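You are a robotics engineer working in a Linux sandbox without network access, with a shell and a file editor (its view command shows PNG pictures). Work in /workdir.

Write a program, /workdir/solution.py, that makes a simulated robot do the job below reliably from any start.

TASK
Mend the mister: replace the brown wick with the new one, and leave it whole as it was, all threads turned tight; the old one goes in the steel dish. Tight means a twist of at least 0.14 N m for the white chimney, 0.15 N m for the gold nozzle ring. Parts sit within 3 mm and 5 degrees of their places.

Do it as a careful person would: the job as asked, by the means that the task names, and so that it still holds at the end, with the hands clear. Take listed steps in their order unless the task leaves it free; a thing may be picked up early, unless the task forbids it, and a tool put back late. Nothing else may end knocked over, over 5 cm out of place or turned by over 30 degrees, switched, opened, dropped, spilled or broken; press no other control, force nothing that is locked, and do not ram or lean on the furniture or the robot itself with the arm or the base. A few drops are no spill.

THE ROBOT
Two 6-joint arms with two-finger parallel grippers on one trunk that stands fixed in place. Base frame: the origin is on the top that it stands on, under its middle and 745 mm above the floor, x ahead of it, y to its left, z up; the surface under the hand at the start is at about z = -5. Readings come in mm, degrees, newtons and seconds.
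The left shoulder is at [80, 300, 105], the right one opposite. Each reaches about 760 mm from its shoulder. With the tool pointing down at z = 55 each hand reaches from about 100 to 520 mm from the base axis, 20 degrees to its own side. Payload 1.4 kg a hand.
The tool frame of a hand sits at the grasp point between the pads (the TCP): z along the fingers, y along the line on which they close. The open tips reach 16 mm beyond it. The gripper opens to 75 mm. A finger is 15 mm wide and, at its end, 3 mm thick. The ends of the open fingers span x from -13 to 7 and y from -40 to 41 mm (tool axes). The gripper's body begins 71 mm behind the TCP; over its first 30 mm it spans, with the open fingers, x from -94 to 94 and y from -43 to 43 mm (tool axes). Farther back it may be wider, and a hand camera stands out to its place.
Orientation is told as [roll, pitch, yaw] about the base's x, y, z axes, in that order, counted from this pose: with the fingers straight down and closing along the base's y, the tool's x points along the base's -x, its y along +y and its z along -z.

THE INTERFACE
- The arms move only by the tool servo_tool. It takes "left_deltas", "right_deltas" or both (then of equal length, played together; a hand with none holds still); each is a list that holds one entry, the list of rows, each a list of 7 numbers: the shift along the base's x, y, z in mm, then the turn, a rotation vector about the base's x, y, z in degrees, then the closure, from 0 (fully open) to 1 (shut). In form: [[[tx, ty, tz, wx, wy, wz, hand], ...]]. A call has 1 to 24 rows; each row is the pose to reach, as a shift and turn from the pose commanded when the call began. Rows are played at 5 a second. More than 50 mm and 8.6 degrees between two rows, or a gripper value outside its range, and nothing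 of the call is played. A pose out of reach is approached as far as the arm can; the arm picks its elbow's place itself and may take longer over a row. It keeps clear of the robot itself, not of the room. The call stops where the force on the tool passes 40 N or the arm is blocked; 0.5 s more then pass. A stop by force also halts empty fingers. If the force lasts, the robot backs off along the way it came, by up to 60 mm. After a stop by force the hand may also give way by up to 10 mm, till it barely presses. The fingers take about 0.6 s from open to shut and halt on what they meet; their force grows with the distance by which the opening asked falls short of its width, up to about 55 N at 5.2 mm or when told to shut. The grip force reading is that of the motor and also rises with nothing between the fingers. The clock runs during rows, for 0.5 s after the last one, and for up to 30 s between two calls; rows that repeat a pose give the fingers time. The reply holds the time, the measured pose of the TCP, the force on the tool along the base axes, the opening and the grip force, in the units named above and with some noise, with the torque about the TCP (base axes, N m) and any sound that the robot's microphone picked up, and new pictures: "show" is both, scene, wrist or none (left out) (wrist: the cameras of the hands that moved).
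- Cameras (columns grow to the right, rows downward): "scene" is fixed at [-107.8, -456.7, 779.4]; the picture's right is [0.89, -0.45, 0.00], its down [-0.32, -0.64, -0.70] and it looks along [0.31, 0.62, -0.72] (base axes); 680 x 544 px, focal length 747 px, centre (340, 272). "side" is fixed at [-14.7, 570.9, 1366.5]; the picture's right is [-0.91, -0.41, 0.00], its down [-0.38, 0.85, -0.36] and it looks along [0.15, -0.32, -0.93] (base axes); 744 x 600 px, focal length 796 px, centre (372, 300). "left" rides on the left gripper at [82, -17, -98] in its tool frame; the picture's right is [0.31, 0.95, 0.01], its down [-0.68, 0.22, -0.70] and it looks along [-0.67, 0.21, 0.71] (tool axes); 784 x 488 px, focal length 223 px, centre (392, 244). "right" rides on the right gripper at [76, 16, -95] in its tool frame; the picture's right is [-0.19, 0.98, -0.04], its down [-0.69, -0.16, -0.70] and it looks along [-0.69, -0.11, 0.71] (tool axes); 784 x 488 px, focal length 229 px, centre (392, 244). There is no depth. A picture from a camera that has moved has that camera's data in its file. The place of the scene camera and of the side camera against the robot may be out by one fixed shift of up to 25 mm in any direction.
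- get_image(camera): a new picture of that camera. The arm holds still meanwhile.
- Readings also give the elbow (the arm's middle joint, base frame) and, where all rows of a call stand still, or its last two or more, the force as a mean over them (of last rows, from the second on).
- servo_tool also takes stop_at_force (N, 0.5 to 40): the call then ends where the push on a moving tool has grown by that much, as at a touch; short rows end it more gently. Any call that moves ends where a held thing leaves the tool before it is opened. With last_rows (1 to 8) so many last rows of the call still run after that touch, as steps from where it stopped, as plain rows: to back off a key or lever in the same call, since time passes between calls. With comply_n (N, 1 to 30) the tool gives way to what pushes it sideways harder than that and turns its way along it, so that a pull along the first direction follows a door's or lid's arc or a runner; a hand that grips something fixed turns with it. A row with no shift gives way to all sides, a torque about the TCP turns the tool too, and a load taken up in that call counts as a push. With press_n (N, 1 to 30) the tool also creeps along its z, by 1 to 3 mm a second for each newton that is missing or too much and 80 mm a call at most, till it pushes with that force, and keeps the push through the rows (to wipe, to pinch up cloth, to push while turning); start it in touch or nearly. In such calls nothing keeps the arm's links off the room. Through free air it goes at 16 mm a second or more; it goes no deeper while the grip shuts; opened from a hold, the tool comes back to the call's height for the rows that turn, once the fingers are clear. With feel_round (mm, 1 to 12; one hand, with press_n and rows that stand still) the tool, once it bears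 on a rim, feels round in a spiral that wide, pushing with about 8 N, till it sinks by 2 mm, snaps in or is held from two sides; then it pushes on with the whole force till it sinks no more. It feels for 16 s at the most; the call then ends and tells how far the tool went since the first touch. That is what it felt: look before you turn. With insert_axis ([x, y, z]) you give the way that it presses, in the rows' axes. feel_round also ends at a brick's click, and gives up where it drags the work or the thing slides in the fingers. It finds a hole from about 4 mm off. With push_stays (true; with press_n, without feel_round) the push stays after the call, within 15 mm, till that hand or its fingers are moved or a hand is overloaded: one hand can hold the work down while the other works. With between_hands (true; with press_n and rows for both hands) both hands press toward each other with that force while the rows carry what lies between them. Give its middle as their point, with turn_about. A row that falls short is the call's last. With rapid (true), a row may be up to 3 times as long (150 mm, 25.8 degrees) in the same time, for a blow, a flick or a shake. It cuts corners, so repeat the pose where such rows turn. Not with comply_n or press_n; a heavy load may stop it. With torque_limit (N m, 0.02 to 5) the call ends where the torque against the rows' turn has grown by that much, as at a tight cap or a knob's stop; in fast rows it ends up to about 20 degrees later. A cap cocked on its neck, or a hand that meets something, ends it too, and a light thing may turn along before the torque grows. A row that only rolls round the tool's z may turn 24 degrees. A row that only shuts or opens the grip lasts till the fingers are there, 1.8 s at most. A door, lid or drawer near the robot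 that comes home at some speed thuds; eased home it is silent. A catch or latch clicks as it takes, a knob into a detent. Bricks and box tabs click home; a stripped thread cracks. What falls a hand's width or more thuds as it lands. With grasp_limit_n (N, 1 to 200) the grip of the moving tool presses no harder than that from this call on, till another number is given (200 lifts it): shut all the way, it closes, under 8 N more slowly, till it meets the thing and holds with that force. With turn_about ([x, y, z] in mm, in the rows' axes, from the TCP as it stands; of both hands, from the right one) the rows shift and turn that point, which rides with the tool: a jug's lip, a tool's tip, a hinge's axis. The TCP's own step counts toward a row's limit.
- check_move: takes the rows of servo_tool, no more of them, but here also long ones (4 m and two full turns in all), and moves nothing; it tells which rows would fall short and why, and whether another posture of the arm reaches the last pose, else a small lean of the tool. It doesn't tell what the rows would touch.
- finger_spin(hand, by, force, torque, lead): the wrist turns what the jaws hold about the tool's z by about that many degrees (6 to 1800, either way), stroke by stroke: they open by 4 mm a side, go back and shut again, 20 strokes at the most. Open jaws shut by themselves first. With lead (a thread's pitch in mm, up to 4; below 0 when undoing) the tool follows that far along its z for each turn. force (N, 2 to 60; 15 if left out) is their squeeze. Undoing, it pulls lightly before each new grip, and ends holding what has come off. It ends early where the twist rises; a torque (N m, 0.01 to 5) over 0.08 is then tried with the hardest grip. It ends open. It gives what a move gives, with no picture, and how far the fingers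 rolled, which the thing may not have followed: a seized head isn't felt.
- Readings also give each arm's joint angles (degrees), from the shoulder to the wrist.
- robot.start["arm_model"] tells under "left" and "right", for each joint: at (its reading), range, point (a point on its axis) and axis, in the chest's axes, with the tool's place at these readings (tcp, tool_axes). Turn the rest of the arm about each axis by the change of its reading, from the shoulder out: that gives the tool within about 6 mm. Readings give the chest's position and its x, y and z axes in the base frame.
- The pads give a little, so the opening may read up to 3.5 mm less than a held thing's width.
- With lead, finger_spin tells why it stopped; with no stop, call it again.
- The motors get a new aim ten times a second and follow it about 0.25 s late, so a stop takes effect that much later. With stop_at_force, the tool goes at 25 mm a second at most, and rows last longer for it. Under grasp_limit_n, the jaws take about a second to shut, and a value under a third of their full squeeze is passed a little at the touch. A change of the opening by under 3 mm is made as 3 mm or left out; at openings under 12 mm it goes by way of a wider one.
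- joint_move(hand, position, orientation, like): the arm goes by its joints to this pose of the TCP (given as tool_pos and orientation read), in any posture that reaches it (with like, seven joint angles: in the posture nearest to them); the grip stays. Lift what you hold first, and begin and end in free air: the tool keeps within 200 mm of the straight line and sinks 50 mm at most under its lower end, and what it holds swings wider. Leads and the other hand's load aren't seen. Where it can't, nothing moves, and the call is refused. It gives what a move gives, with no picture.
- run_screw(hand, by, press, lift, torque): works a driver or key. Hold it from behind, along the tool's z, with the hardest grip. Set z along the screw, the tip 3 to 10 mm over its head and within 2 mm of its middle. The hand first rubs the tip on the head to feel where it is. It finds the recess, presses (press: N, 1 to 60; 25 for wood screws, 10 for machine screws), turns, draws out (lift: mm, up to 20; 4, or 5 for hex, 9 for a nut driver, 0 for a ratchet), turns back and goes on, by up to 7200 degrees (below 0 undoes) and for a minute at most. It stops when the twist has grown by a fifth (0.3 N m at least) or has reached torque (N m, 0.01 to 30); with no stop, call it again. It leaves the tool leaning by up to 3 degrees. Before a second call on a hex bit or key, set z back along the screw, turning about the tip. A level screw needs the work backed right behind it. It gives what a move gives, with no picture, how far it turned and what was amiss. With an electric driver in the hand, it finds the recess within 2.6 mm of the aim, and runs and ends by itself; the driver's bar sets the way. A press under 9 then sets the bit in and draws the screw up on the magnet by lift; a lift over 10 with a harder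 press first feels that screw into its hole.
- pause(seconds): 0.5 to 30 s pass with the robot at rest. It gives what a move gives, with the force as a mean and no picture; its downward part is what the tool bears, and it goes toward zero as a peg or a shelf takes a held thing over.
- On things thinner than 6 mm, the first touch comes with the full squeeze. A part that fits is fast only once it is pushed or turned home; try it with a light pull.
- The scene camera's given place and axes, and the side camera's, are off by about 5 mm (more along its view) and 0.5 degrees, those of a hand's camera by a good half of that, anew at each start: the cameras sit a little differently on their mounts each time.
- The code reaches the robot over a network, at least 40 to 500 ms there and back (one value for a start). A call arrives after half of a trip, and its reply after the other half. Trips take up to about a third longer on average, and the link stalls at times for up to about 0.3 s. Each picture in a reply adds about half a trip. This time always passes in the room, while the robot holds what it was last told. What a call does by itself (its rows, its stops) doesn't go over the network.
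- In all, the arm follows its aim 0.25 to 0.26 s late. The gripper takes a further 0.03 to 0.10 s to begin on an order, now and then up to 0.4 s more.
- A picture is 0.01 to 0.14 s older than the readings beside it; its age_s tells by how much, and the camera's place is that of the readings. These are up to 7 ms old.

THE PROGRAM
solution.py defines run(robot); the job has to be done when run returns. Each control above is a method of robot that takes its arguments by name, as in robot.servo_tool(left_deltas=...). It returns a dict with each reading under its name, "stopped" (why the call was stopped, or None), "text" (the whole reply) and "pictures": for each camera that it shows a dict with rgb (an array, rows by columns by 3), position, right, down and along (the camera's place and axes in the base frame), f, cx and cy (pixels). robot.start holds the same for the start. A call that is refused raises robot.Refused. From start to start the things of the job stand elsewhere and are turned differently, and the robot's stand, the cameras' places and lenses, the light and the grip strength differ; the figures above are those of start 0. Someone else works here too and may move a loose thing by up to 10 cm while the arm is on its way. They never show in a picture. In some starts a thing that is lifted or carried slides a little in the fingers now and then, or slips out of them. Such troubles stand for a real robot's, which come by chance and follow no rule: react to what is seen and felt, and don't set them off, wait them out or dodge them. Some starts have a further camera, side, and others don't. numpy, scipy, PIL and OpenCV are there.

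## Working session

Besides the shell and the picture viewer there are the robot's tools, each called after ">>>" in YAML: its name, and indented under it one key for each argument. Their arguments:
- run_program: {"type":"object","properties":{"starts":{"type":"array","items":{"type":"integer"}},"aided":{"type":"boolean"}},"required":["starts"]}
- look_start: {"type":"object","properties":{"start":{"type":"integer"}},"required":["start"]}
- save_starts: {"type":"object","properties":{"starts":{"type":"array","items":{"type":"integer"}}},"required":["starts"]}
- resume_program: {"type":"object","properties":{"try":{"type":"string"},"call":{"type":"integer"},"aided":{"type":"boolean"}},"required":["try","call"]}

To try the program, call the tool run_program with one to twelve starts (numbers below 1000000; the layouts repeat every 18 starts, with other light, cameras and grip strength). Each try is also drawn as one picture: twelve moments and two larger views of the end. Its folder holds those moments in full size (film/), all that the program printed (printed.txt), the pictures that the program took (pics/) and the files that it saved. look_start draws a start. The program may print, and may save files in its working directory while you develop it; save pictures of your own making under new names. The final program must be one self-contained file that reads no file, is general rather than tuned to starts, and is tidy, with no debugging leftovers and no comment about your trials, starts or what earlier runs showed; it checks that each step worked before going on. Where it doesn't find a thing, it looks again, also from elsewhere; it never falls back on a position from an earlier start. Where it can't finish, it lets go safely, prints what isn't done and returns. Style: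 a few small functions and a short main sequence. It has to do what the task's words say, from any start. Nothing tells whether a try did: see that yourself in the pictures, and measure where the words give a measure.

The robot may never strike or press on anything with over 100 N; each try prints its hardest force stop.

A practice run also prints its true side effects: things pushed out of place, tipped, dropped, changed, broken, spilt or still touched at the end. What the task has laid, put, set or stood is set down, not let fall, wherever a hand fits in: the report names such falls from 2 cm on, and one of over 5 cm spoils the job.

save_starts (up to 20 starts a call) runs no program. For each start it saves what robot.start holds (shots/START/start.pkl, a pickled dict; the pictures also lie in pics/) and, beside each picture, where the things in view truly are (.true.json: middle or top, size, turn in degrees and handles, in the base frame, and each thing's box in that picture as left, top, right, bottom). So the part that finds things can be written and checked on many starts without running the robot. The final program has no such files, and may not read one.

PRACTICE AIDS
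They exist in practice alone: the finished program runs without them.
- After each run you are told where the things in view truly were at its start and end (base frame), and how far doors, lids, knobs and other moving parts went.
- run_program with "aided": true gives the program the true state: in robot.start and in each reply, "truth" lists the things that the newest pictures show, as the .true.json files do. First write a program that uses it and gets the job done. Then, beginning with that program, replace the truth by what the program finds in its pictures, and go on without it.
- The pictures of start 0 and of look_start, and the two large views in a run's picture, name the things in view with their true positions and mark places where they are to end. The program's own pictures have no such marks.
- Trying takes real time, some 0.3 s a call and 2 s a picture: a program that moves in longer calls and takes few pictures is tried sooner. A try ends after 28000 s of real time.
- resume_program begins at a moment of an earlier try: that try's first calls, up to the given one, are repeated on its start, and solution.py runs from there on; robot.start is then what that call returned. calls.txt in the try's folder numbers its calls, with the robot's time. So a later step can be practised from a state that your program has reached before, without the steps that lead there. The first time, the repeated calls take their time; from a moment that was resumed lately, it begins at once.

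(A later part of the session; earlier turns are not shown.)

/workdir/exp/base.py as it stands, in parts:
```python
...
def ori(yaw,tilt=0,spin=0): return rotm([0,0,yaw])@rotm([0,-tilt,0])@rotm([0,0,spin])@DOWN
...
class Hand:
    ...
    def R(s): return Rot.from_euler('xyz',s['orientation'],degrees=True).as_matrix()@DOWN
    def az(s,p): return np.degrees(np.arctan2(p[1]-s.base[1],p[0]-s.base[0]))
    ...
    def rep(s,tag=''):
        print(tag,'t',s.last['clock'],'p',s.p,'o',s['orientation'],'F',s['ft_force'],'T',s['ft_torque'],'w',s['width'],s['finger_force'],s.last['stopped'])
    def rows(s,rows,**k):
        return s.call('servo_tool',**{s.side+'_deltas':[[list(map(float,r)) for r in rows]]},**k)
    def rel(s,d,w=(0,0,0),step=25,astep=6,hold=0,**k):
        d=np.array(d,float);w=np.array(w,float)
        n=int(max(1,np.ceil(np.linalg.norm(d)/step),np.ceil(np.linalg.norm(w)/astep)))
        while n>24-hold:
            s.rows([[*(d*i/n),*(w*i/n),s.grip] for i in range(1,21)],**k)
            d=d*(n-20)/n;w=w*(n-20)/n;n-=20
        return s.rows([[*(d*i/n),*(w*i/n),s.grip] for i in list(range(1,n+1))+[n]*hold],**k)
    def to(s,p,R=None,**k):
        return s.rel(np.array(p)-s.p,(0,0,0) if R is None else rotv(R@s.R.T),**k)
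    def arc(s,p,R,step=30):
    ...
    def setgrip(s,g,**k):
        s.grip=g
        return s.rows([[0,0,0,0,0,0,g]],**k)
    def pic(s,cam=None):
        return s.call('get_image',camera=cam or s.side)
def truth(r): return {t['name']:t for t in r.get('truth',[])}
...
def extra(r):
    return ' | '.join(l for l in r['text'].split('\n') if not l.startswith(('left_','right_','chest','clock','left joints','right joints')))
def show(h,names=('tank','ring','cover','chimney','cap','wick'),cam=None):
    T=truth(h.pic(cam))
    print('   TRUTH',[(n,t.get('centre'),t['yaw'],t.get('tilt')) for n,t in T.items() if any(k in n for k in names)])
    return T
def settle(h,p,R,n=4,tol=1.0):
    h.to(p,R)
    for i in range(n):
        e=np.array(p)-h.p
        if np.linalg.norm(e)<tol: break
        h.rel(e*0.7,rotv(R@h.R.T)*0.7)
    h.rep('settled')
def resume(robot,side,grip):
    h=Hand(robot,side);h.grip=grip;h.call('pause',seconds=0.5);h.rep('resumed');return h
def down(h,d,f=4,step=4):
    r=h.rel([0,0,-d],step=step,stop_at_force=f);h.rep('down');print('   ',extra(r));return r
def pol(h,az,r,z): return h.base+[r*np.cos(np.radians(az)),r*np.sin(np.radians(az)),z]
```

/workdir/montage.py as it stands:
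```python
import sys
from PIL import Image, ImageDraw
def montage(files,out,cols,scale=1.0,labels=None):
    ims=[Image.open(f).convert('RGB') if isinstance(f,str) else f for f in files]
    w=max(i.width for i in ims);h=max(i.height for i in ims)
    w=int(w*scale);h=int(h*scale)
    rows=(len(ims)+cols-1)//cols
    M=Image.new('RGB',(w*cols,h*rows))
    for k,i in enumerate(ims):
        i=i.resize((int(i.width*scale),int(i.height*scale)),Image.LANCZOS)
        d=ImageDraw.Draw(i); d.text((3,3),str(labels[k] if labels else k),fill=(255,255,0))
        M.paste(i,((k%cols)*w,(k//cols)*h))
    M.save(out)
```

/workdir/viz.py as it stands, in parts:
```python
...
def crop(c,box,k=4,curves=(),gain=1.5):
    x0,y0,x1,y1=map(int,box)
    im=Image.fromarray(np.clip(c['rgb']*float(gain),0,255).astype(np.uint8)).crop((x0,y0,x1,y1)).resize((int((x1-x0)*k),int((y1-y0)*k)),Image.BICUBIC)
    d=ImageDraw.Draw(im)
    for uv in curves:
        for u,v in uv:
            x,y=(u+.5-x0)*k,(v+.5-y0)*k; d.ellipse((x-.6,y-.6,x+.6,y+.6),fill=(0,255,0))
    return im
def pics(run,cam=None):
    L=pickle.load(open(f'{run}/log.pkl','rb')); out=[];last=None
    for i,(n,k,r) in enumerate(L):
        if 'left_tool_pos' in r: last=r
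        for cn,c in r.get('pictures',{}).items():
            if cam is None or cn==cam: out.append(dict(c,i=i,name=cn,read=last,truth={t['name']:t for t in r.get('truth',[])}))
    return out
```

```bash
cd /workdir; cat > pr.py <<'E'
import sys,re
t=open(sys.argv[1]+'/printed.txt').read()
t=re.sub(r", \('(new wick|wick stand)'.*?\)","",t) if len(sys.argv)<3 else t
t=t.replace('.0,',',').replace('.0]',']').replace('mister ','').replace('wooden ','').replace('white ','').replace('gold nozzle ','').replace("'","")
t=re.sub(r'stopped in row (\d+).*',r'STOP row \1',t)
prev=set()
for l in t.split('\n'):
    if 'TRUTH' in l:
        it=re.findall(r'\([^()]*\)',l); new=[i for i in it if i not in prev]; prev|=set(it); l='   T '+' '.join(new) if new else ''
    if l.strip(): print(l[:250])
E
python3 pr.py runs/004_start0 | head -34; python3 -c "
from viz import *
P=pics('runs/004_start0','left')
print(len(P))
ims=[crop(c,(270,30,510,300),2) for c in P]
montage([ims[i] for i in (1,2,3,4,5,7,13,15,16)],'m1.png',3,.9)
"
```

```text
resumed t 165.7 p [170.9  48.3 166.9] o [ -1.4  -1.8 -82.4] F [-0.4  1.1 -0.6] T [-0.03  0.    0.02] w 27.6 55.5 None
 t 170.2 p [297.  164.2  31.4] o [  0.    1.4 -29.8] F [-0.5 -0.4  0.3] T [ 0.01  0.02 -0.01] w 27.6 55.0 None
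   T (tank, [171, 47, 25], 30, 0) (cover, [170, 47, 76], 30, 0) (chimney, [171, 47, 83], 30, 0) (ring, [301, 164, 12], 4, 2)
down t 173.3 p [300.  162.6  20.2] o [ -0.1   0.9 -29.4] F [ 0.3 -0.9  3.5] T [-0.02 -0.04 -0.02] w 27.6 55.2 STOP row 8
    STOP row 8
   T (ring, [302, 164, 2], 5, 2)
   T (ring, [302, 164, 2], 5, 0)
settled t 184.4 p [171.4  46.3 150.3] o [  0.1 -25.4 -66. ] F [ 0.4 -2.   1.3] T [0.06 0.03 0.04] w 59.5 0.1 None
settled t 189.3 p [170.1  49.2 115.6] o [  0.1 -25.2 -66.7] F [ 0.2 -1.6 -0.1] T [ 0.04 -0.04  0.  ] w 59.5 0.1 None
shut t 191.7 p [168.6  47.1 118. ] o [ -0.8 -25.7 -66.4] F [ 1.2 -1.1  4.1] T [-0.01  0.17 -0.02] w 32.4 55.0 None
   T (cover, [171, 46, 77], 30, 1)
lift t 193.7 p [168.8  47.2 138.7] o [ -0.4 -25.8 -66.7] F [-0.1 -0.4 -2.1] T [-0.07  0.01 -0.01] w 32.4 54.7 None
   T (cover, [172, 46, 97], 30, 2)
lift t 195.6 p [169.8  46.3 165.9] o [ -0.4 -26.5 -66.6] F [-0.2  1.2 -2. ] T [-0.05 -0.01  0.  ] w 32.4 55.4 None
   T (cover, [172, 46, 124], 30, 2)
lift t 197.6 p [170.3  46.5 191. ] o [ -0.4 -26.5 -66.6] F [-0.6  2.5 -2.2] T [-0.04 -0.04 -0.01] w 32.4 54.9 None
   T (cover, [172, 46, 150], 30, 2)
lift t 199.6 p [170.   45.  216.6] o [ -0.5 -26.5 -66.7] F [-0.5  1.7 -2.3] T [-0.03 -0.01 -0.03] w 32.4 55.0 None
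   T (cover, [171, 44, 175], 29, 2)
   T (cover, [278, 304, 177], 97, 1)
 t 207.1 p [269.8 303.6  90.9] o [  0.1 -22.2   1. ] F [0.4 0.1 0. ] T [0.05 0.01 0.08] w 32.4 55.3 None
down t 210.4 p [278.7 303.   71.1] o [ -0.1 -24.1   0.9] F [-2.  -0.6 -1.6] T [-0.01 -0.02  0.  ] w 32.4 54.7 STOP row 12
    STOP row 12
   T (cover, [279, 304, 33], 97, 1)
   T (cover, [279, 304, 32], 97, 0)
settled t 229.0 p [170.5  46.1 130. ] o [ -0.2   0.  -66.2] F [-0.6  2.2 -0.8] T [0.02 0.03 0.04] w 60.5 0.1 None
settled t 235.1 p [171.7  44.8  90.5] o [  0.   -0.5 -66.1] F [-0.9  2.8 -1.6] T [-0.01  0.01  0.01] w 60.5 0.0 None
18
```

View /workdir/m1.png

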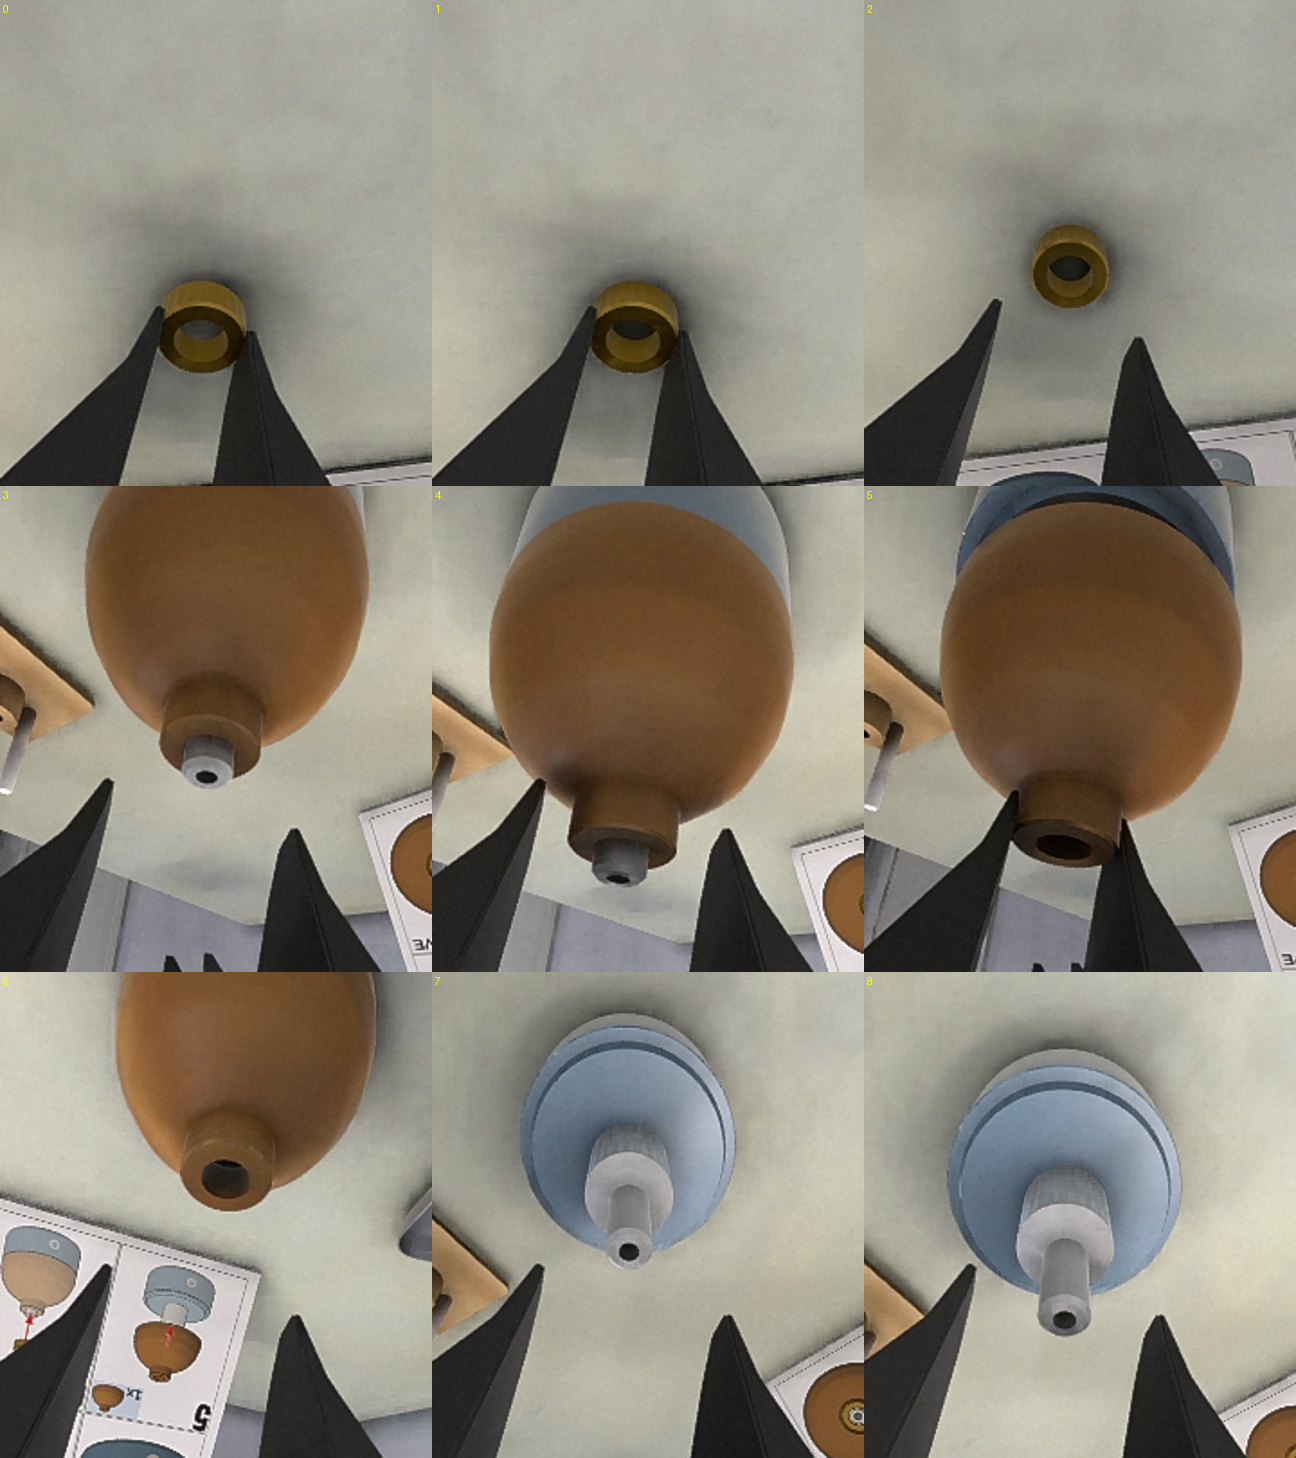

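```bash
cd /workdir; cat >> exp/base.py <<'E'
def turn(h,deg,dz=0,astep=10,**k):
    n=int(np.ceil(abs(deg)/astep)); z=-h.R[:,2]
    r=h.rows([[0,0,dz*i/n,*(z*deg*i/n),h.grip] for i in range(1,n+1)],**k);h.rep('turn %g'%deg);print('   ',extra(r));return r
E
cat > exp/e4.py <<'E'
def main(robot):
    h=resume(robot,'left',0.2)
    c=np.array([171.,47,0]);a=h.az(c)
    turn(h,-80,astep=20)
    settle(h,c+[0,0,82],ori(a,0,-80));show(h)
    h.setgrip(1);h.rep('shut');show(h)
    r=h.rows([[0,0,0,0,0,0,1]]*5,press_n=20);h.rep('press');print(extra(r));show(h)
    for i in range(4):
        turn(h,15,astep=3,press_n=20);show(h)
    turn(h,100,astep=10);show(h)
    for k in range(4):
        h.setgrip(0.3);turn(h,-170,astep=20);h.setgrip(1);h.rep('shut');turn(h,170,dz=1,astep=15);show(h)
    h.rel([0,0,10],stop_at_force=6);h.rep('lift');show(h)
    turn(h,-85,astep=15)
    for i in range(2):
        h.rel([0,0,25],step=10);h.rep('lift');show(h)
    h.pic('scene')
E
cat exp/base.py exp/e4.py > solution.py
```

```text
(no output)
```

>>> resume_program:
  try: "004_start0"
  call: 88
  aided: true

```text
start 0: the program ran to its end; ended at 309 s after 50 calls; force stops 0; side effects: mist chimney is still touched; picture: runs/005_start0/film.png
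truly, at the start (base frame, mm): mister tank middle [179.0, 45.0, 25.0], turned -55.0 degrees; new wick middle [131.0, -126.0, 36.0], turned 101.0 degrees; wooden cover middle [179.0, 45.0, 76.0], turned -55.0 degrees; white chimney middle [179.0, 45.0, 83.0], turned -55.0 degrees; gold nozzle ring middle [179.0, 45.0, 119.0], turned -55.0 degrees; mist dish top [289.0, 498.0, -1.0], turned -84.0 degrees; mister leaflet middle [515.0, 155.0, 128.0], turned -93.0 degrees; steel dish middle [289.0, 498.0, 6.0], turned -84.0 degrees; wick stand middle [112.0, -118.0, 11.0], turned -109.0 degrees
truly, at the end (base frame, mm): mister tank middle [170.0, 49.0, 25.0], turned 35.0 degrees; new wick middle [131.0, -126.0, 36.0], turned 101.0 degrees; black mist head middle [170.0, 49.0, 67.0], turned 17.0 degrees; wooden cover middle [279.0, 303.0, 32.0], turned 101.0 degrees; white chimney middle [173.0, 43.0, 148.0], turned 57.0 degrees; gold nozzle ring middle [302.0, 163.0, 2.0], turned 4.0 degrees; mist dish top [289.0, 498.0, -1.0], turned -84.0 degrees; wick stand middle [112.0, -118.0, 11.0], turned -109.0 degrees; mister leaflet middle [515.0, 155.0, 128.0], turned -93.0 degrees
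 -0.03] w 36.2 54.3 None
turn 170 t 290.4 p [164.   43.5  80.9] o [ 3.4  3.4 11. ] F [ 0.5 -0.2  5.4] T [-0.47  0.13 -0.05] w 35.8 51.6 None
    
   TRUTH [('mister tank', [169.0, 48.0, 29.0], 34.0, 5), ('new wick', [131.0, -126.0, 36.0], 101.0, 0), ('wooden cover', [279.0, 303.0, 32.0], 101.0, 0), ('white chimney', [168.0, 43.0, 92.0], -30.0, 5), ('gold nozzle ring', [302.0, 163.0, 2.0], 4.0, 0), ('wick stand', [112.0, -118.0, 11.0], -109.0, 0)]
turn -170 t 294.9 p [170.3  51.   76.6] o [  -5.    -0.2 -151.6] F [ 0.4 -2.3  0.7] T [ 0.04 -0.01  0.03] w 52.8 0.0 None
    
shut t 296.1 p [170.9  49.   77.1] o [  -4.9   -0.3 -154.8] F [-0.4  1.3  2. ] T [-0.33 -0.14  0.  ] w 36.5 55.1 None
turn 170 t 299.5 p [167.   46.3  77.7] o [ 4.9  2.  12.7] F [ 0.6 -2.6  2. ] T [-0.08  0.09 -0.04] w 36.2 55.0 None
    
   TRUTH [('mister tank', [170.0, 49.0, 25.0], 35.0, 0), ('new wick', [131.0, -126.0, 36.0], 101.0, 0), ('wooden cover', [279.0, 303.0, 32.0], 101.0, 0), ('white chimney', [169.0, 45.0, 90.0], 141.0, 7), ('gold nozzle ring', [302.0, 163.0, 2.0], 4.0, 0), ('wick stand', [112.0, -118.0, 11.0], -109.0, 0)]
lift t 301.3 p [169.5  45.1  86.7] o [ 4.8  1.1 13.9] F [ 0.3 -0.3 -0.9] T [-0.04  0.04 -0.03] w 36.2 55.3 None
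   TRUTH [('mister tank', [170.0, 49.0, 25.0], 35.0, 0), ('new wick', [131.0, -126.0, 36.0], 101.0, 0), ('wooden cover', [279.0, 303.0, 32.0], 101.0, 0), ('white chimney', [172.0, 45.0, 99.0], 141.0, 7), ('gold nozzle ring', [302.0, 163.0, 2.0], 4.0, 0), ('wick stand', [112.0, -118.0, 11.0], -109.0, 0)]
turn -85 t 303.9 p [167.8  48.4  88.6] o [  0.4   4.7 -67.8] F [-1.2  2.6  0.1] T [0.04 0.04 0.  ] w 36.2 54.6 None
    
lift t 305.3 p [170.4  46.7 109.4] o [  0.1   4.3 -69.8] F [ 0.   0.4 -1. ] T [-0.01 -0.03  0.01] w 36.2 54.6 None
   TRUTH [('mister tank', [170.0, 49.0, 25.0], 35.0, 0), ('new wick', [131.0, -126.0, 36.0], 101.0, 0), ('wooden cover', [279.0, 303.0, 32.0], 101.0, 0), ('white chimney', [172.0, 43.0, 122.0], 57.0, 4), ('gold nozzle ring', [302.0, 163.0, 2.0], 4.0, 0), ('wick stand', [112.0, -118.0, 11.0], -109.0, 0)]
lift t 307.4 p [171.3  46.3 135.5] o [  0.1   4.1 -69.9] F [-1.   0.4 -1.7] T [-0.05 -0.01  0.02] w 36.2 55.3 None
   TRUTH [('mister tank', [170.0, 49.0, 25.0], 35.0, 0), ('new wick', [131.0, -126.0, 36.0], 101.0, 0), ('wooden cover', [279.0, 303.0, 32.0], 101.0, 0), ('white chimney', [173.0, 43.0, 148.0], 57.0, 4), ('gold nozzle ring', [302.0, 163.0, 2.0], 4.0, 0), ('wick stand', [112.0, -118.0, 11.0], -109.0, 0)]
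```

```bash
cd /workdir; tail -2 runs/004_start0/calls.txt; ls runs; python3 pr.py runs/005_start0 | head -60
```

```text
87 235.1 s servo_tool
88 235.4 s get_image
002_start0
003_start0
004_start0
005_start0
resumed t 236.9 p [172.5  45.8  91.3] o [  0.1  -0.3 -66.2] F [-1.1  2.  -0.5] T [-0.03  0.01  0.03] w 60.0 0.1 None
turn -80 t 238.5 p [170.4  51.   91. ] o [  -0.2    0.3 -143. ] F [ 0.8 -2.4 -0.2] T [0.04 0.01 0.  ] w 60.0 0.1 None
settled t 244.0 p [171.1  45.8  82.3] o [   0.4    0.  -146. ] F [-0.6 -0.5 -0.2] T [-0.05 -0.06 -0.02] w 60.0 0.0 None
   T (tank, [171, 47, 25], 30, 0) (cover, [279, 303, 32], 101, 0) (chimney, [171, 47, 83], 30, 0) (ring, [302, 163, 2], 4, 0)
shut t 246.4 p [169.6  48.2  82. ] o [  -0.5    0.2 -145.7] F [-0.4  3.9 -0.6] T [-0.23 -0.06 -0.02] w 36.5 54.9 None
press t 248.8 p [170.3  49.7  80. ] o [  -0.1    0.7 -145.5] F [-2.5 -2.7 20.9] T [0.26 0.28 0.11] w 36.5 55.5 None
turn 15 t 251.1 p [170.5  49.6  80.4] o [   0.     0.4 -133.5] F [-3.7 -3.2 20.5] T [ 0.56  0.3  -0.25] w 36.5 54.9 None
   T (chimney, [171, 47, 83], 41, 0)
turn 15 t 253.5 p [170.   49.5  80.5] o [  -0.1    0.3 -117.7] F [-1.6 -2.7 20.7] T [ 0.21  0.57 -0.12] w 36.5 55.0 None
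   T (chimney, [171, 47, 83], 57, 0)
turn 15 t 255.9 p [169.3  49.6  80.8] o [  -0.1    0.2 -103. ] F [ 3.  -3.2 20.9] T [ 0.31  0.94 -0.09] w 36.5 55.4 None
   T (chimney, [171, 47, 83], 72, 0)
turn 15 t 258.3 p [169.2  49.7  80.9] o [ -0.5  -0.1 -87.8] F [ 2.6 -2.8 20.8] T [ 0.24  0.81 -0.07] w 36.5 54.8 None
   T (tank, [171, 48, 25], 31, 0) (chimney, [171, 48, 83], 87, 0)
turn 100 t 261.7 p [167.7  46.1  80.9] o [-0.8  1.6 12. ] F [ 2.1  1.2 19.8] T [ 0.   -0.18 -0.09] w 36.5 54.4 None
   T (chimney, [171, 48, 84], -174, 0)
turn -170 t 266.3 p [170.4  49.8  74.8] o [  -1.    -0.8 -153.2] F [ 0.4 -2.2  0.4] T [0.04 0.03 0.01] w 52.3 0.0 None
shut t 268.1 p [170.4  49.1  74.4] o [  -1.1   -0.9 -155. ] F [0.2 0.  0.9] T [-0.22 -0.09 -0.01] w 36.0 55.1 None
turn 170 t 271.3 p [165.1  46.2  77.8] o [ 0.5  2.2 10.8] F [ 1.4 -0.4  4.9] T [-0.44  0.04 -0.05] w 35.8 53.3 None
   T (tank, [168, 49, 27], 36, 2) (chimney, [167, 47, 87], -6, 2)
turn -170 t 275.8 p [170.1  49.1  76.1] o [  -2.    -0.6 -151.6] F [ 0.8 -2.2 -0.7] T [ 0.   -0.06  0.03] w 52.8 0.1 None
shut t 277.6 p [170.   51.5  75.6] o [  -3.1   -0.7 -154.8] F [0.1 1.3 1.2] T [-0.24 -0.11 -0.01] w 37.2 54.8 None
turn 170 t 280.9 p [164.1  44.5  79.6] o [ 2.8  3.8 11.1] F [ 1.1 -1.1  6.8] T [-0.47  0.02 -0.04] w 36.5 51.3 None
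   T (tank, [168, 48, 28], 36, 3) (chimney, [168, 44, 89], 163, 3)
turn -170 t 285.3 p [170.1  50.6  76.4] o [  -4.8   -0.1 -151.7] F [ 0.2 -1.3  0.7] T [ 0.02 -0.02 -0.01] w 52.6 0.1 None
shut t 287.1 p [171.2  49.   77.7] o [  -4.8   -0.3 -154.8] F [-0.7  1.1  3.4] T [-0.33 -0.09 -0.03] w 36.2 54.3 None
turn 170 t 290.4 p [164.   43.5  80.9] o [ 3.4  3.4 11. ] F [ 0.5 -0.2  5.4] T [-0.47  0.13 -0.05] w 35.8 51.6 None
   T (tank, [169, 48, 29], 34, 5) (chimney, [168, 43, 92], -30, 5)
turn -170 t 294.9 p [170.3  51.   76.6] o [  -5.    -0.2 -151.6] F [ 0.4 -2.3  0.7] T [ 0.04 -0.01  0.03] w 52.8 0.0 None
shut t 296.1 p [170.9  49.   77.1] o [  -4.9   -0.3 -154.8] F [-0.4  1.3  2. ] T [-0.33 -0.14  0.  ] w 36.5 55.1 None
turn 170 t 299.5 p [167.   46.3  77.7] o [ 4.9  2.  12.7] F [ 0.6 -2.6  2. ] T [-0.08  0.09 -0.04] w 36.2 55.0 None
   T (tank, [170, 49, 25], 35, 0) (chimney, [169, 45, 90], 141, 7)
lift t 301.3 p [169.5  45.1  86.7] o [ 4.8  1.1 13.9] F [ 0.3 -0.3 -0.9] T [-0.04  0.04 -0.03] w 36.2 55.3 None
   T (chimney, [172, 45, 99], 141, 7)
turn -85 t 303.9 p [167.8  48.4  88.6] o [  0.4   4.7 -67.8] F [-1.2  2.6  0.1] T [0.04 0.04 0.  ] w 36.2 54.6 None
lift t 305.3 p [170.4  46.7 109.4] o [  0.1   4.3 -69.8] F [ 0.   0.4 -1. ] T [-0.01 -0.03  0.01] w 36.2 54.6 None
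   T (chimney, [172, 43, 122], 57, 4)
lift t 307.4 p [171.3  46.3 135.5] o [  0.1   4.1 -69.9] F [-1.   0.4 -1.7] T [-0.05 -0.01  0.02] w 36.2 55.3 None
   T (chimney, [173, 43, 148], 57, 4)
```

```bash
cd /workdir; sed -i "s/'chimney','cap','wick'/'chimney','head','wick'/" exp/base.py; cat > exp/e5.py <<'E'
def main(robot):
    h=resume(robot,'left',1)
    c=np.array([170.,49,0]);a=h.az(c)
    h.arc(pol(h,-40,200,140),ori(-40));settle(h,pol(h,-40,200,40),ori(-40));show(h)
    down(h,30,step=2);show(h)
    h.setgrip(0.3);h.rel([0,0,90]);show(h)
    h.arc(c+[0,0,130],ori(a,0));show(h)
    settle(h,c+[0,0,100],ori(a,0));show(h)
    settle(h,c+[0,0,100],ori(a,30));T=show(h);print(T['black mist head'])
    settle(h,c+[0,0,T['black mist head']['centre'][2]+7],ori(a,0));show(h)
    h.setgrip(1,grasp_limit_n=25);h.rep('shut');show(h)
    for i in range(4):
        h.rel([0,0,4 if i<2 else 15],step=2);h.rep('lift');T=show(h)
    print(T)
    h.arc(pol(h,-48,270,120),ori(-48));settle(h,pol(h,-48,270,30),ori(-48));show(h)
    down(h,30,step=2);show(h)
    h.setgrip(0.3);h.rel([0,0,90]);show(h)
    h.arc(c+[0,0,130],ori(a,0));T=show(h);print(T)
    settle(h,c+[0,0,100],ori(a,0));show(h)
    settle(h,c+[0,0,100],ori(a,30));T=show(h)
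E
cat exp/base.py exp/e5.py > solution.py; tail -1 runs/005_start0/calls.txt
```

```text
138 308.3 s get_image
```

>>> resume_program:
  try: "005_start0"
  call: 138
  aided: true

```text
start 0: the program ran to its end; ended at 389 s after 66 calls; force stops 0; side effects: none; picture: runs/006_start0/film.png
truly, at the start (base frame, mm): mister tank middle [179.0, 45.0, 25.0], turned -55.0 degrees; new wick middle [131.0, -126.0, 36.0], turned 101.0 degrees; wooden cover middle [179.0, 45.0, 76.0], turned -55.0 degrees; white chimney middle [179.0, 45.0, 83.0], turned -55.0 degrees; gold nozzle ring middle [179.0, 45.0, 119.0], turned -55.0 degrees; mist dish top [289.0, 498.0, -1.0], turned -84.0 degrees; mister leaflet middle [515.0, 155.0, 128.0], turned -93.0 degrees; steel dish middle [289.0, 498.0, 6.0], turned -84.0 degrees; wick stand middle [112.0, -118.0, 11.0], turned -109.0 degrees
truly, at the end (base frame, mm): mister tank middle [171.0, 48.0, 25.0], turned 33.0 degrees; new wick middle [131.0, -126.0, 36.0], turned 101.0 degrees; black mist head middle [243.0, 100.0, 6.0], turned 53.0 degrees; wooden cover middle [279.0, 303.0, 32.0], turned 101.0 degrees; white chimney middle [215.0, 174.0, 34.0], turned 89.0 degrees; gold nozzle ring middle [302.0, 163.0, 2.0], turned 4.0 degrees; brown wick middle [171.0, 48.0, 39.0], turned 24.0 degrees; mist dish top [289.0, 498.0, -1.0], turned -84.0 degrees; wick stand middle [112.0, -118.0, 11.0], turned -109.0 degrees; mister leaflet middle [515.0, 155.0, 128.0], turned -93.0 degrees
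tank', 'centre': [171.0, 48.0, 25.0], 'size': [105.0, 105.0, 60.0], 'yaw': 33.0, 'tilt': 0, 'foot_top_z': [-5.0, 55.0]}, 'new wick': {'name': 'new wick', 'centre': [131.0, -126.0, 36.0], 'size': [9.0, 9.0, 66.0], 'yaw': 101.0, 'tilt': 0, 'foot_top_z': [3.0, 69.0]}, 'black mist head': {'name': 'black mist head', 'centre': [243.0, 100.0, 6.0], 'size': [25.0, 25.0, 23.0], 'yaw': 53.0, 'tilt': 0, 'foot_top_z': [-5.0, 18.0]}, 'wooden cover': {'name': 'wooden cover', 'centre': [279.0, 303.0, 32.0], 'size': [105.0, 105.0, 73.0], 'yaw': 101.0, 'tilt': 0, 'foot_top_z': [-5.0, 68.0]}, 'white chimney': {'name': 'white chimney', 'centre': [215.0, 174.0, 34.0], 'size': [38.0, 38.0, 78.0], 'yaw': 89.0, 'tilt': 0, 'foot_top_z': [-5.0, 73.0]}, 'gold nozzle ring': {'name': 'gold nozzle ring', 'centre': [302.0, 163.0, 2.0], 'size': [30.0, 29.0, 13.0], 'yaw': 4.0, 'tilt': 0, 'foot_top_z': [-5.0, 8.0]}, 'brown wick': {'name': 'brown wick', 'centre': [171.0, 48.0, 39.0], 'size': [9.0, 9.0, 66.0], 'yaw': 24.0, 'tilt': 2, 'foot_top_z': [6.0, 72.0]}, 'mist dish': {'name': 'mist dish', 'top': [289.0, 498.0, -1.0], 'size': [143.0, 88.0], 'yaw': -84.0}, 'wick stand': {'name': 'wick stand', 'centre': [112.0, -118.0, 11.0], 'size': [85.0, 85.0, 31.0], 'yaw': -109.0, 'tilt': 0, 'foot_top_z': [-5.0, 26.0]}, 'mister leaflet': {'name': 'mister leaflet', 'centre': [515.0, 155.0, 128.0], 'size': [420.0, 193.0, 265.0], 'yaw': -93.0, 'tilt': 0, 'foot_top_z': [-5.0, 260.0]}}
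settled t 381.8 p [169.8  47.9  99.1] o [ -0.1   0.  -66. ] F [ 0.1 -2.2  0.5] T [-0.02  0.01  0.01] w 52.3 0.1 None
   TRUTH [('mister tank', [171.0, 48.0, 25.0], 33.0, 0), ('new wick', [131.0, -126.0, 36.0], 101.0, 0), ('black mist head', [243.0, 100.0, 6.0], 53.0, 0), ('wooden cover', [279.0, 303.0, 32.0], 101.0, 0), ('white chimney', [215.0, 174.0, 34.0], 89.0, 0), ('gold nozzle ring', [302.0, 163.0, 2.0], 4.0, 0), ('brown wick', [171.0, 48.0, 39.0], 24.0, 2), ('wick stand', [112.0, -118.0, 11.0], -109.0, 0)]
settled t 388.7 p [170.8  46.8 100.4] o [  0.2 -30.5 -66.7] F [ 0.   1.2 -1.2] T [-0.07  0.01 -0.03] w 52.3 0.1 None
   TRUTH [('mister tank', [171.0, 48.0, 25.0], 33.0, 0), ('new wick', [131.0, -126.0, 36.0], 101.0, 0), ('black mist head', [243.0, 100.0, 6.0], 53.0, 0), ('wooden cover', [279.0, 303.0, 32.0], 101.0, 0), ('white chimney', [215.0, 174.0, 34.0], 89.0, 0), ('gold nozzle ring', [302.0, 163.0, 2.0], 4.0, 0), ('brown wick', [171.0, 48.0, 39.0], 24.0, 2), ('wick stand', [112.0, -118.0, 11.0], -109.0, 0)]
```

```bash
cd /workdir; python3 pr.py runs/006_start0 | head -40; grep -o "{'name': 'b[^}]*}" runs/006_start0/printed.txt | sort -u;  python3 -c "
from viz import *
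P=pics('runs/006_start0','left')
print(len(P))
ims=[crop(c,(290,60,490,280),2.4) for c in P]
montage([ims[i] for i in (1,4,5,6,11,14,16,17)],'m1.png',4,.9)
"
```

```text
resumed t 309.7 p [171.2  47.6 136.6] o [ -0.1   4.4 -69.9] F [-0.7  0.6 -1.2] T [-0.01 -0.03  0.05] w 36.0 55.1 None
settled t 318.3 p [213.8 171.3  39.8] o [ -0.1  -0.3 -39.7] F [-1.1  0.8 -1.7] T [-0.05 -0.06  0.02] w 36.0 54.6 None
   T (tank, [171, 48, 25], 33, 0) (black mist head, [172, 47, 67], 35, 0) (cover, [279, 303, 32], 101, 0) (chimney, [215, 172, 54], 89, 4) (ring, [302, 163, 2], 4, 0)
down t 322.2 p [211.1 173.3  19.9] o [ -0.1   0.4 -39.7] F [-0.8  1.   0.3] T [ 0.    0.02 -0.02] w 36.0 54.6 STOP row 13
    STOP row 13
   T (chimney, [213, 174, 35], 89, 3)
   T (chimney, [215, 174, 34], 89, 0)
settled t 331.3 p [169.6  48.6  99.6] o [  0.    0.  -66.1] F [-0.5  0.7  0.6] T [0.04 0.04 0.01] w 52.1 0.1 None
settled t 338.2 p [170.6  48.  100.1] o [  0.1 -30.4 -66.4] F [-0.1  0.5 -1.7] T [-0.05 -0.02  0.02] w 52.1 0.1 None
{name: black mist head, centre: [172, 47, 67], size: [25, 25, 23], yaw: 35, tilt: 0, foot_top_z: [55, 78]}
settled t 345.2 p [169.6  50.5  74.7] o [  0.1   0.3 -66.4] F [-0.4  2.3 -0.5] T [ 0.04  0.01 -0.02] w 52.1 0.0 None
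shut t 348.2 p [169.2  48.7  74.5] o [ -0.5  -0.2 -66.2] F [ 0.3 -1.5  4.9] T [0.   0.02 0.02] w 24.2 20.7 None
   T (black mist head, [172, 48, 67], 35, 2)
lift t 350.0 p [169.3  48.4  75.6] o [ -0.5  -0.3 -66.3] F [-0.6  1.7 -2. ] T [ 0.02 -0.01 -0.02] w 24.2 20.6 None
   T (black mist head, [173, 47, 68], 35, 2)
lift t 351.8 p [169.3  47.9  79.3] o [ -0.5  -0.2 -66.3] F [ 0.3  0.8 -1.3] T [-0.03 -0.01 -0.03] w 24.2 21.0 None
   T (black mist head, [173, 47, 71], 35, 2)
lift t 354.8 p [170.2  46.5  94.9] o [ -0.5  -0.4 -66.3] F [-0.2  0.  -1.4] T [-0.06  0.03 -0.02] w 24.2 20.2 None
   T (black mist head, [173, 45, 87], 35, 2) (brown wick, [171, 48, 39], 24, 2)
lift t 357.8 p [170.   46.3 109.2] o [ -0.5  -0.4 -66.4] F [-0.5  0.7 -1.3] T [-0.02  0.   -0.01] w 24.2 21.0 None
   T (black mist head, [173, 44, 101], 35, 2)
{tank: {name: tank, centre: [171, 48, 25], size: [105, 105, 60], yaw: 33, tilt: 0, foot_top_z: [-5, 55]}, new wick: {name: new wick, centre: [131, -126, 36], size: [9, 9, 66], yaw: 101, tilt: 0, foot_top_z: [3, 69]}, black mist head: {name: black mis
settled t 365.9 p [241.7  97.7  30. ] o [  0.   -0.4 -48.1] F [-1.6  0.3 -1.1] T [-0.01 -0.02  0.05] w 24.2 20.6 None
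   T (black mist head, [246, 98, 25], 54, 2)
down t 369.7 p [238.5  99.6  12.7] o [  0.    0.4 -48.3] F [ 2.3 -0.3  2.9] T [-0.07  0.02 -0.01] w 24.2 20.6 STOP row 12
    STOP row 12
   T (black mist head, [243, 100, 7], 54, 2)
   T (black mist head, [243, 100, 6], 53, 0)
{tank: {name: tank, centre: [171, 48, 25], size: [105, 105, 60], yaw: 33, tilt: 0, foot_top_z: [-5, 55]}, new wick: {name: new wick, centre: [131, -126, 36], size: [9, 9, 66], yaw: 101, tilt: 0, foot_top_z: [3, 69]}, black mist head: {name: black mis
settled t 381.8 p [169.8  47.9  99.1] o [ -0.1   0.  -66. ] F [ 0.1 -2.2  0.5] T [-0.02  0.01  0.01] w 52.3 0.1 None
settled t 388.7 p [170.8  46.8 100.4] o [  0.2 -30.5 -66.7] F [ 0.   1.2 -1.2] T [-0.07  0.01 -0.03] w 52.3 0.1 None
{'name': 'black mist head', 'centre': [172.0, 47.0, 67.0], 'size': [25.0, 25.0, 23.0], 'yaw': 35.0, 'tilt': 0, 'foot_top_z': [55.0, 78.0]}
{'name': 'black mist head', 'centre': [173.0, 44.0, 101.0], 'size': [25.0, 25.0, 23.0], 'yaw': 35.0, 'tilt': 2, 'foot_top_z': [89.0, 113.0]}
{'name': 'black mist head', 'centre': [243.0, 100.0, 6.0], 'size': [25.0, 25.0, 23.0], 'yaw': 53.0, 'tilt': 0, 'foot_top_z': [-5.0, 18.0]}
{'name': 'brown wick', 'centre': [171.0, 48.0, 39.0], 'size': [9.0, 9.0, 66.0], 'yaw': 24.0, 'tilt': 2, 'foot_top_z': [6.0, 72.0]}
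18
```

View /workdir/m1.png

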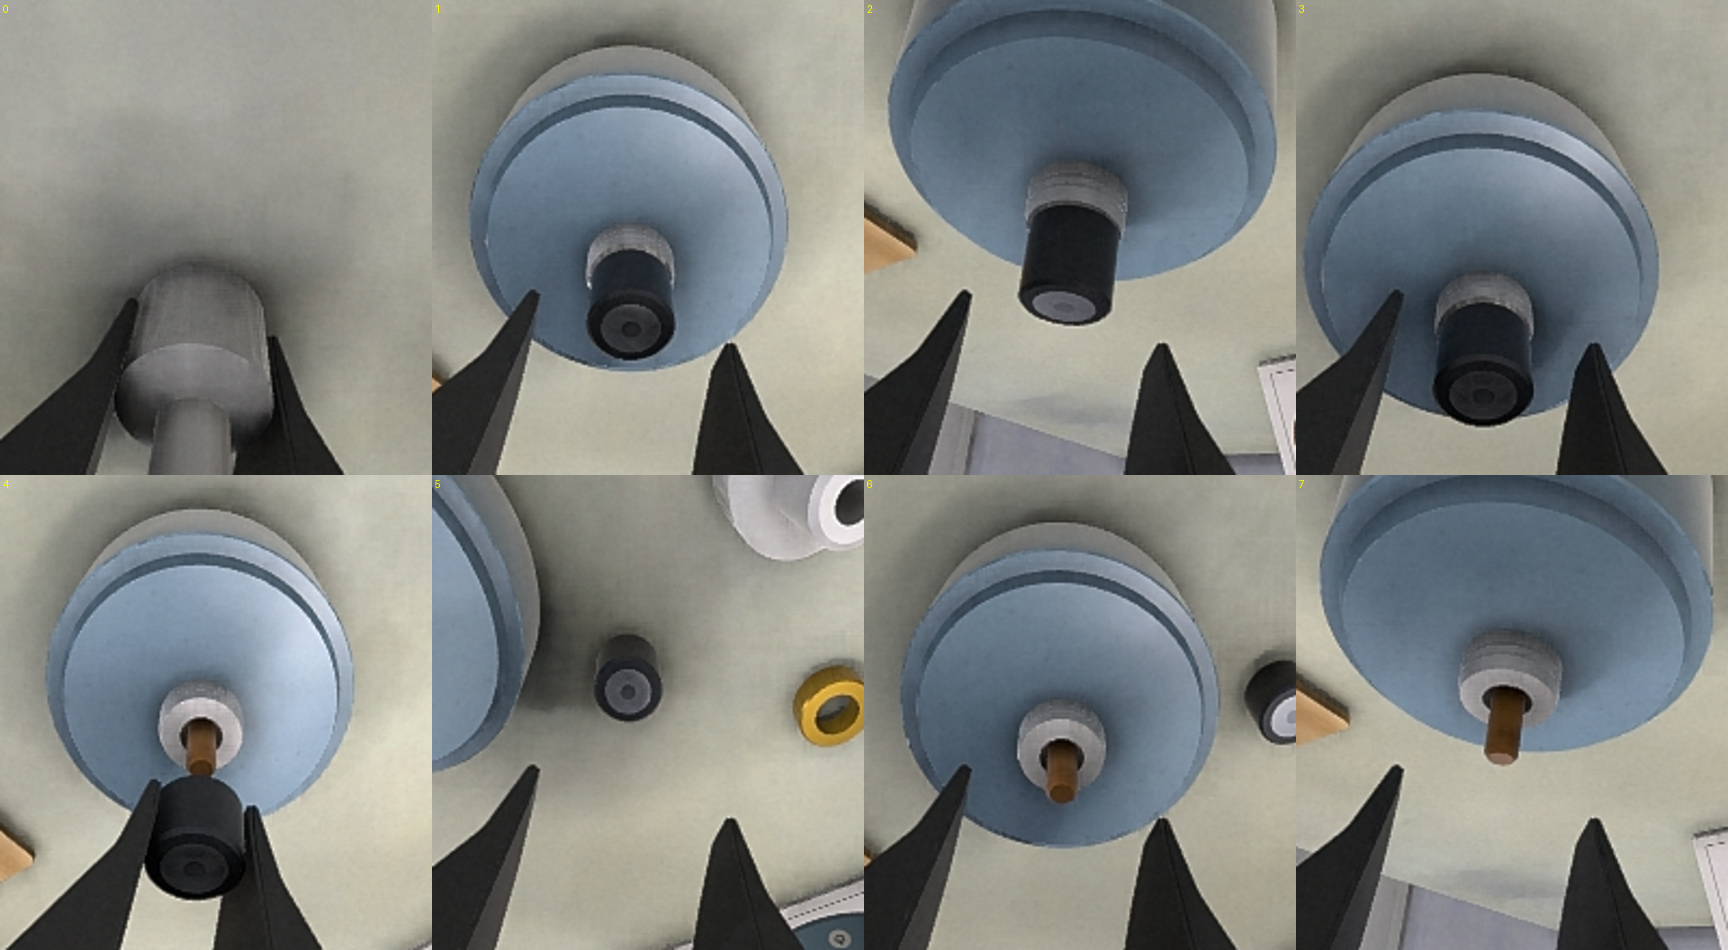

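```bash
cd /workdir
cat >> exp/base.py <<'E'
def align(h,name,xy,z=None,n=5,tol=0.8):
    for i in range(n):
        t=truth(h.pic())[name]; e=np.r_[np.array(xy)[:2]-t['centre'][:2],0 if z is None else z-t['centre'][2]]
        print('   align',e,t['tilt'])
        if np.linalg.norm(e)<tol+0.3: break
        h.rel(e*0.8)
E
cat > exp/e6.py <<'E'
def main(robot):
    h=resume(robot,'left',0.5)
    c=np.array([171.,48,0]);a=h.az(c);u=np.array([np.cos(np.radians(a)),np.sin(np.radians(a)),0])
    settle(h,c+[0,0,71]-3*u,ori(a,30));show(h)
    h.setgrip(1,grasp_limit_n=15);h.rep('shut');show(h)
    h.rel([0,0,30],step=5);h.rep('lift');show(h)
    h.rel([0,0,60],step=10);h.rep('lift');show(h)
    d=np.array([289.,498,0]);b=h.az(d)
    h.arc(pol(h,-30,240,190),ori(-30,30));h.arc(pol(h,b,280,190),ori(b,30));show(h)
    h.to(pol(h,b,320,80),ori(b,-20));show(h)
    down(h,70,step=3);show(h)
    h.setgrip(0.6);show(h);h.rel([0,0,80]);show(h)
    h.arc(pol(h,b,260,200),ori(b,25))
    w=np.array([131.,-126,0]);b=h.az(w);u=np.array([np.cos(np.radians(b)),np.sin(np.radians(b)),0])
    h.arc(pol(h,b,260,200),ori(b,25));show(h)
    h.grip=0.4
    settle(h,w+[0,0,100],ori(b,25));show(h)
    settle(h,w+[0,0,65]-3*u,ori(b,25));show(h)
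    h.setgrip(1,grasp_limit_n=15);h.rep('shut');show(h)
    h.rel([0,0,20],step=3);h.rep('lift');show(h)
    h.rel([0,0,60],step=10);h.rep('lift');show(h)
    h.arc(c+[0,0,135],ori(a,25));align(h,'new wick',c,95);show(h)
    down(h,65,step=3);show(h)
    h.setgrip(0.5);show(h);h.rel([0,0,50]);T=show(h)
    p=np.array([243.,100,0]);b=h.az(p)
    h.grip=0.35
    h.arc(p+[0,0,120],ori(b));settle(h,p+[0,0,40],ori(b));show(h);settle(h,p+[0,0,16],ori(b));show(h)
    h.setgrip(1,grasp_limit_n=25);h.rep('shut');h.rel([0,0,100]);show(h)
    h.arc(c+[0,0,105],ori(a));align(h,'black mist head',c,92);show(h)
    down(h,35,step=2);show(h)
    h.setgrip(0.35);h.rel([0,0,70]);show(h)
    p=np.array([215.,174,0]);b=h.az(p);h.grip=0.2
    h.arc(p+[0,0,140],ori(b));settle(h,p+[0,0,70],ori(b));show(h);settle(h,p+[0,0,36],ori(b));show(h)
    h.setgrip(1,grasp_limit_n=200);h.rep('shut');h.rel([0,0,100]);show(h)
    h.arc(c+[0,0,130],ori(a));align(h,'white chimney',c,124);show(h)
    down(h,50,step=3);show(h)
E
cat exp/base.py exp/e6.py > solution.py; tail -1 runs/006_start0/calls.txt
```

```text
204 389.0 s get_image
```

>>> resume_program:
  try: "006_start0"
  call: 204
  aided: true

```text
start 0: the program ran to its end; ended at 538 s after 118 calls; force stops 1, the hardest at 41 N; side effects: mist chimney is still touched; picture: runs/007_start0/film.png
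truly, at the start (base frame, mm): mister tank middle [179.0, 45.0, 25.0], turned -55.0 degrees; new wick middle [131.0, -126.0, 36.0], turned 101.0 degrees; wooden cover middle [179.0, 45.0, 76.0], turned -55.0 degrees; white chimney middle [179.0, 45.0, 83.0], turned -55.0 degrees; gold nozzle ring middle [179.0, 45.0, 119.0], turned -55.0 degrees; mist dish top [289.0, 498.0, -1.0], turned -84.0 degrees; mister leaflet middle [515.0, 155.0, 128.0], turned -93.0 degrees; steel dish middle [289.0, 498.0, 6.0], turned -84.0 degrees; wick stand middle [112.0, -118.0, 11.0], turned -109.0 degrees
truly, at the end (base frame, mm): mister tank middle [171.0, 51.0, 25.0], turned 37.0 degrees; new wick middle [196.0, -7.0, 25.0], turned -57.0 degrees; wooden cover middle [279.0, 303.0, 32.0], turned 101.0 degrees; white chimney middle [171.0, 51.0, 88.0], turned 63.0 degrees; gold nozzle ring middle [302.0, 163.0, 2.0], turned 4.0 degrees; mist dish top [289.0, 498.0, -1.0], turned -84.0 degrees; wick stand middle [112.0, -118.0, 11.0], turned -109.0 degrees; mister leaflet middle [515.0, 155.0, 128.0], turned -93.0 degrees
'black mist head', [173.0, 51.0, 67.0], 37.0, 0), ('wooden cover', [279.0, 303.0, 32.0], 101.0, 0), ('white chimney', [215.0, 174.0, 34.0], 89.0, 0), ('gold nozzle ring', [302.0, 163.0, 2.0], 4.0, 0), ('wick stand', [112.0, -118.0, 11.0], -109.0, 0)]
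settled t 519.4 p [215.9 173.7  35.7] o [  0.   -0.3 -39. ] F [ 1.  -2.1  0.5] T [-0.02 -0.01  0.04] w 60.2 0.2 None
   TRUTH [('mister tank', [171.0, 51.0, 25.0], 37.0, 0), ('new wick', [196.0, -7.0, 25.0], -57.0, 151), ('black mist head', [173.0, 51.0, 67.0], 37.0, 0), ('wooden cover', [279.0, 303.0, 32.0], 101.0, 0), ('white chimney', [215.0, 174.0, 34.0], 89.0, 0), ('gold nozzle ring', [302.0, 163.0, 2.0], 4.0, 0), ('wick stand', [112.0, -118.0, 11.0], -109.0, 0)]
shut t 521.2 p [216.3 173.8  35.6] o [  0.   -0.2 -38.9] F [-1.5  1.7 -0.2] T [0.01 0.01 0.02] w 36.2 54.9 None
   TRUTH [('mister tank', [171.0, 51.0, 25.0], 37.0, 0), ('new wick', [196.0, -7.0, 25.0], -57.0, 151), ('black mist head', [173.0, 51.0, 67.0], 37.0, 0), ('wooden cover', [279.0, 303.0, 32.0], 101.0, 0), ('white chimney', [219.0, 174.0, 134.0], 90.0, 1), ('gold nozzle ring', [302.0, 163.0, 2.0], 4.0, 0), ('wick stand', [112.0, -118.0, 11.0], -109.0, 0)]
   align [ 3. -2. -4.] 1
   align [ 3. -2. -2.] 1
   align [ 1. -3.  0.] 2
   align [ 1. -1.  1.] 2
   align [0. 1. 0.] 2
   TRUTH [('mister tank', [171.0, 51.0, 25.0], 37.0, 0), ('new wick', [196.0, -7.0, 25.0], -57.0, 151), ('black mist head', [173.0, 51.0, 67.0], 37.0, 0), ('wooden cover', [279.0, 303.0, 32.0], 101.0, 0), ('white chimney', [171.0, 47.0, 124.0], 63.0, 2), ('gold nozzle ring', [302.0, 163.0, 2.0], 4.0, 0), ('wick stand', [112.0, -118.0, 11.0], -109.0, 0)]
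down t 536.9 p [168.8  49.7  92.6] o [ -0.6   1.8 -65.8] F [1.5 0.5 2. ] T [-0.17  0.27  0.05] w 36.2 55.0 stopped in row 15 (left hand): the force on the tool changed by as much as was asked; the commanded pose now lies on the row's line, as far along as the tool got
    stops so far: 1, the hardest at 41 N | stopped in row 15 (left hand): the force on the tool changed by as much as was asked; the commanded pose now lies on the row's line, as far along as the tool got
   TRUTH [('mister tank', [171.0, 51.0, 25.0], 37.0, 0), ('new wick', [196.0, -7.0, 25.0], -57.0, 151), ('black mist head', [173.0, 51.0, 67.0], 37.0, 0), ('wooden cover', [279.0, 303.0, 32.0], 101.0, 0), ('white chimney', [171.0, 51.0, 88.0], 63.0, 0), ('gold nozzle ring', [302.0, 163.0, 2.0], 4.0, 0), ('wick stand', [112.0, -118.0, 11.0], -109.0, 0)]
```

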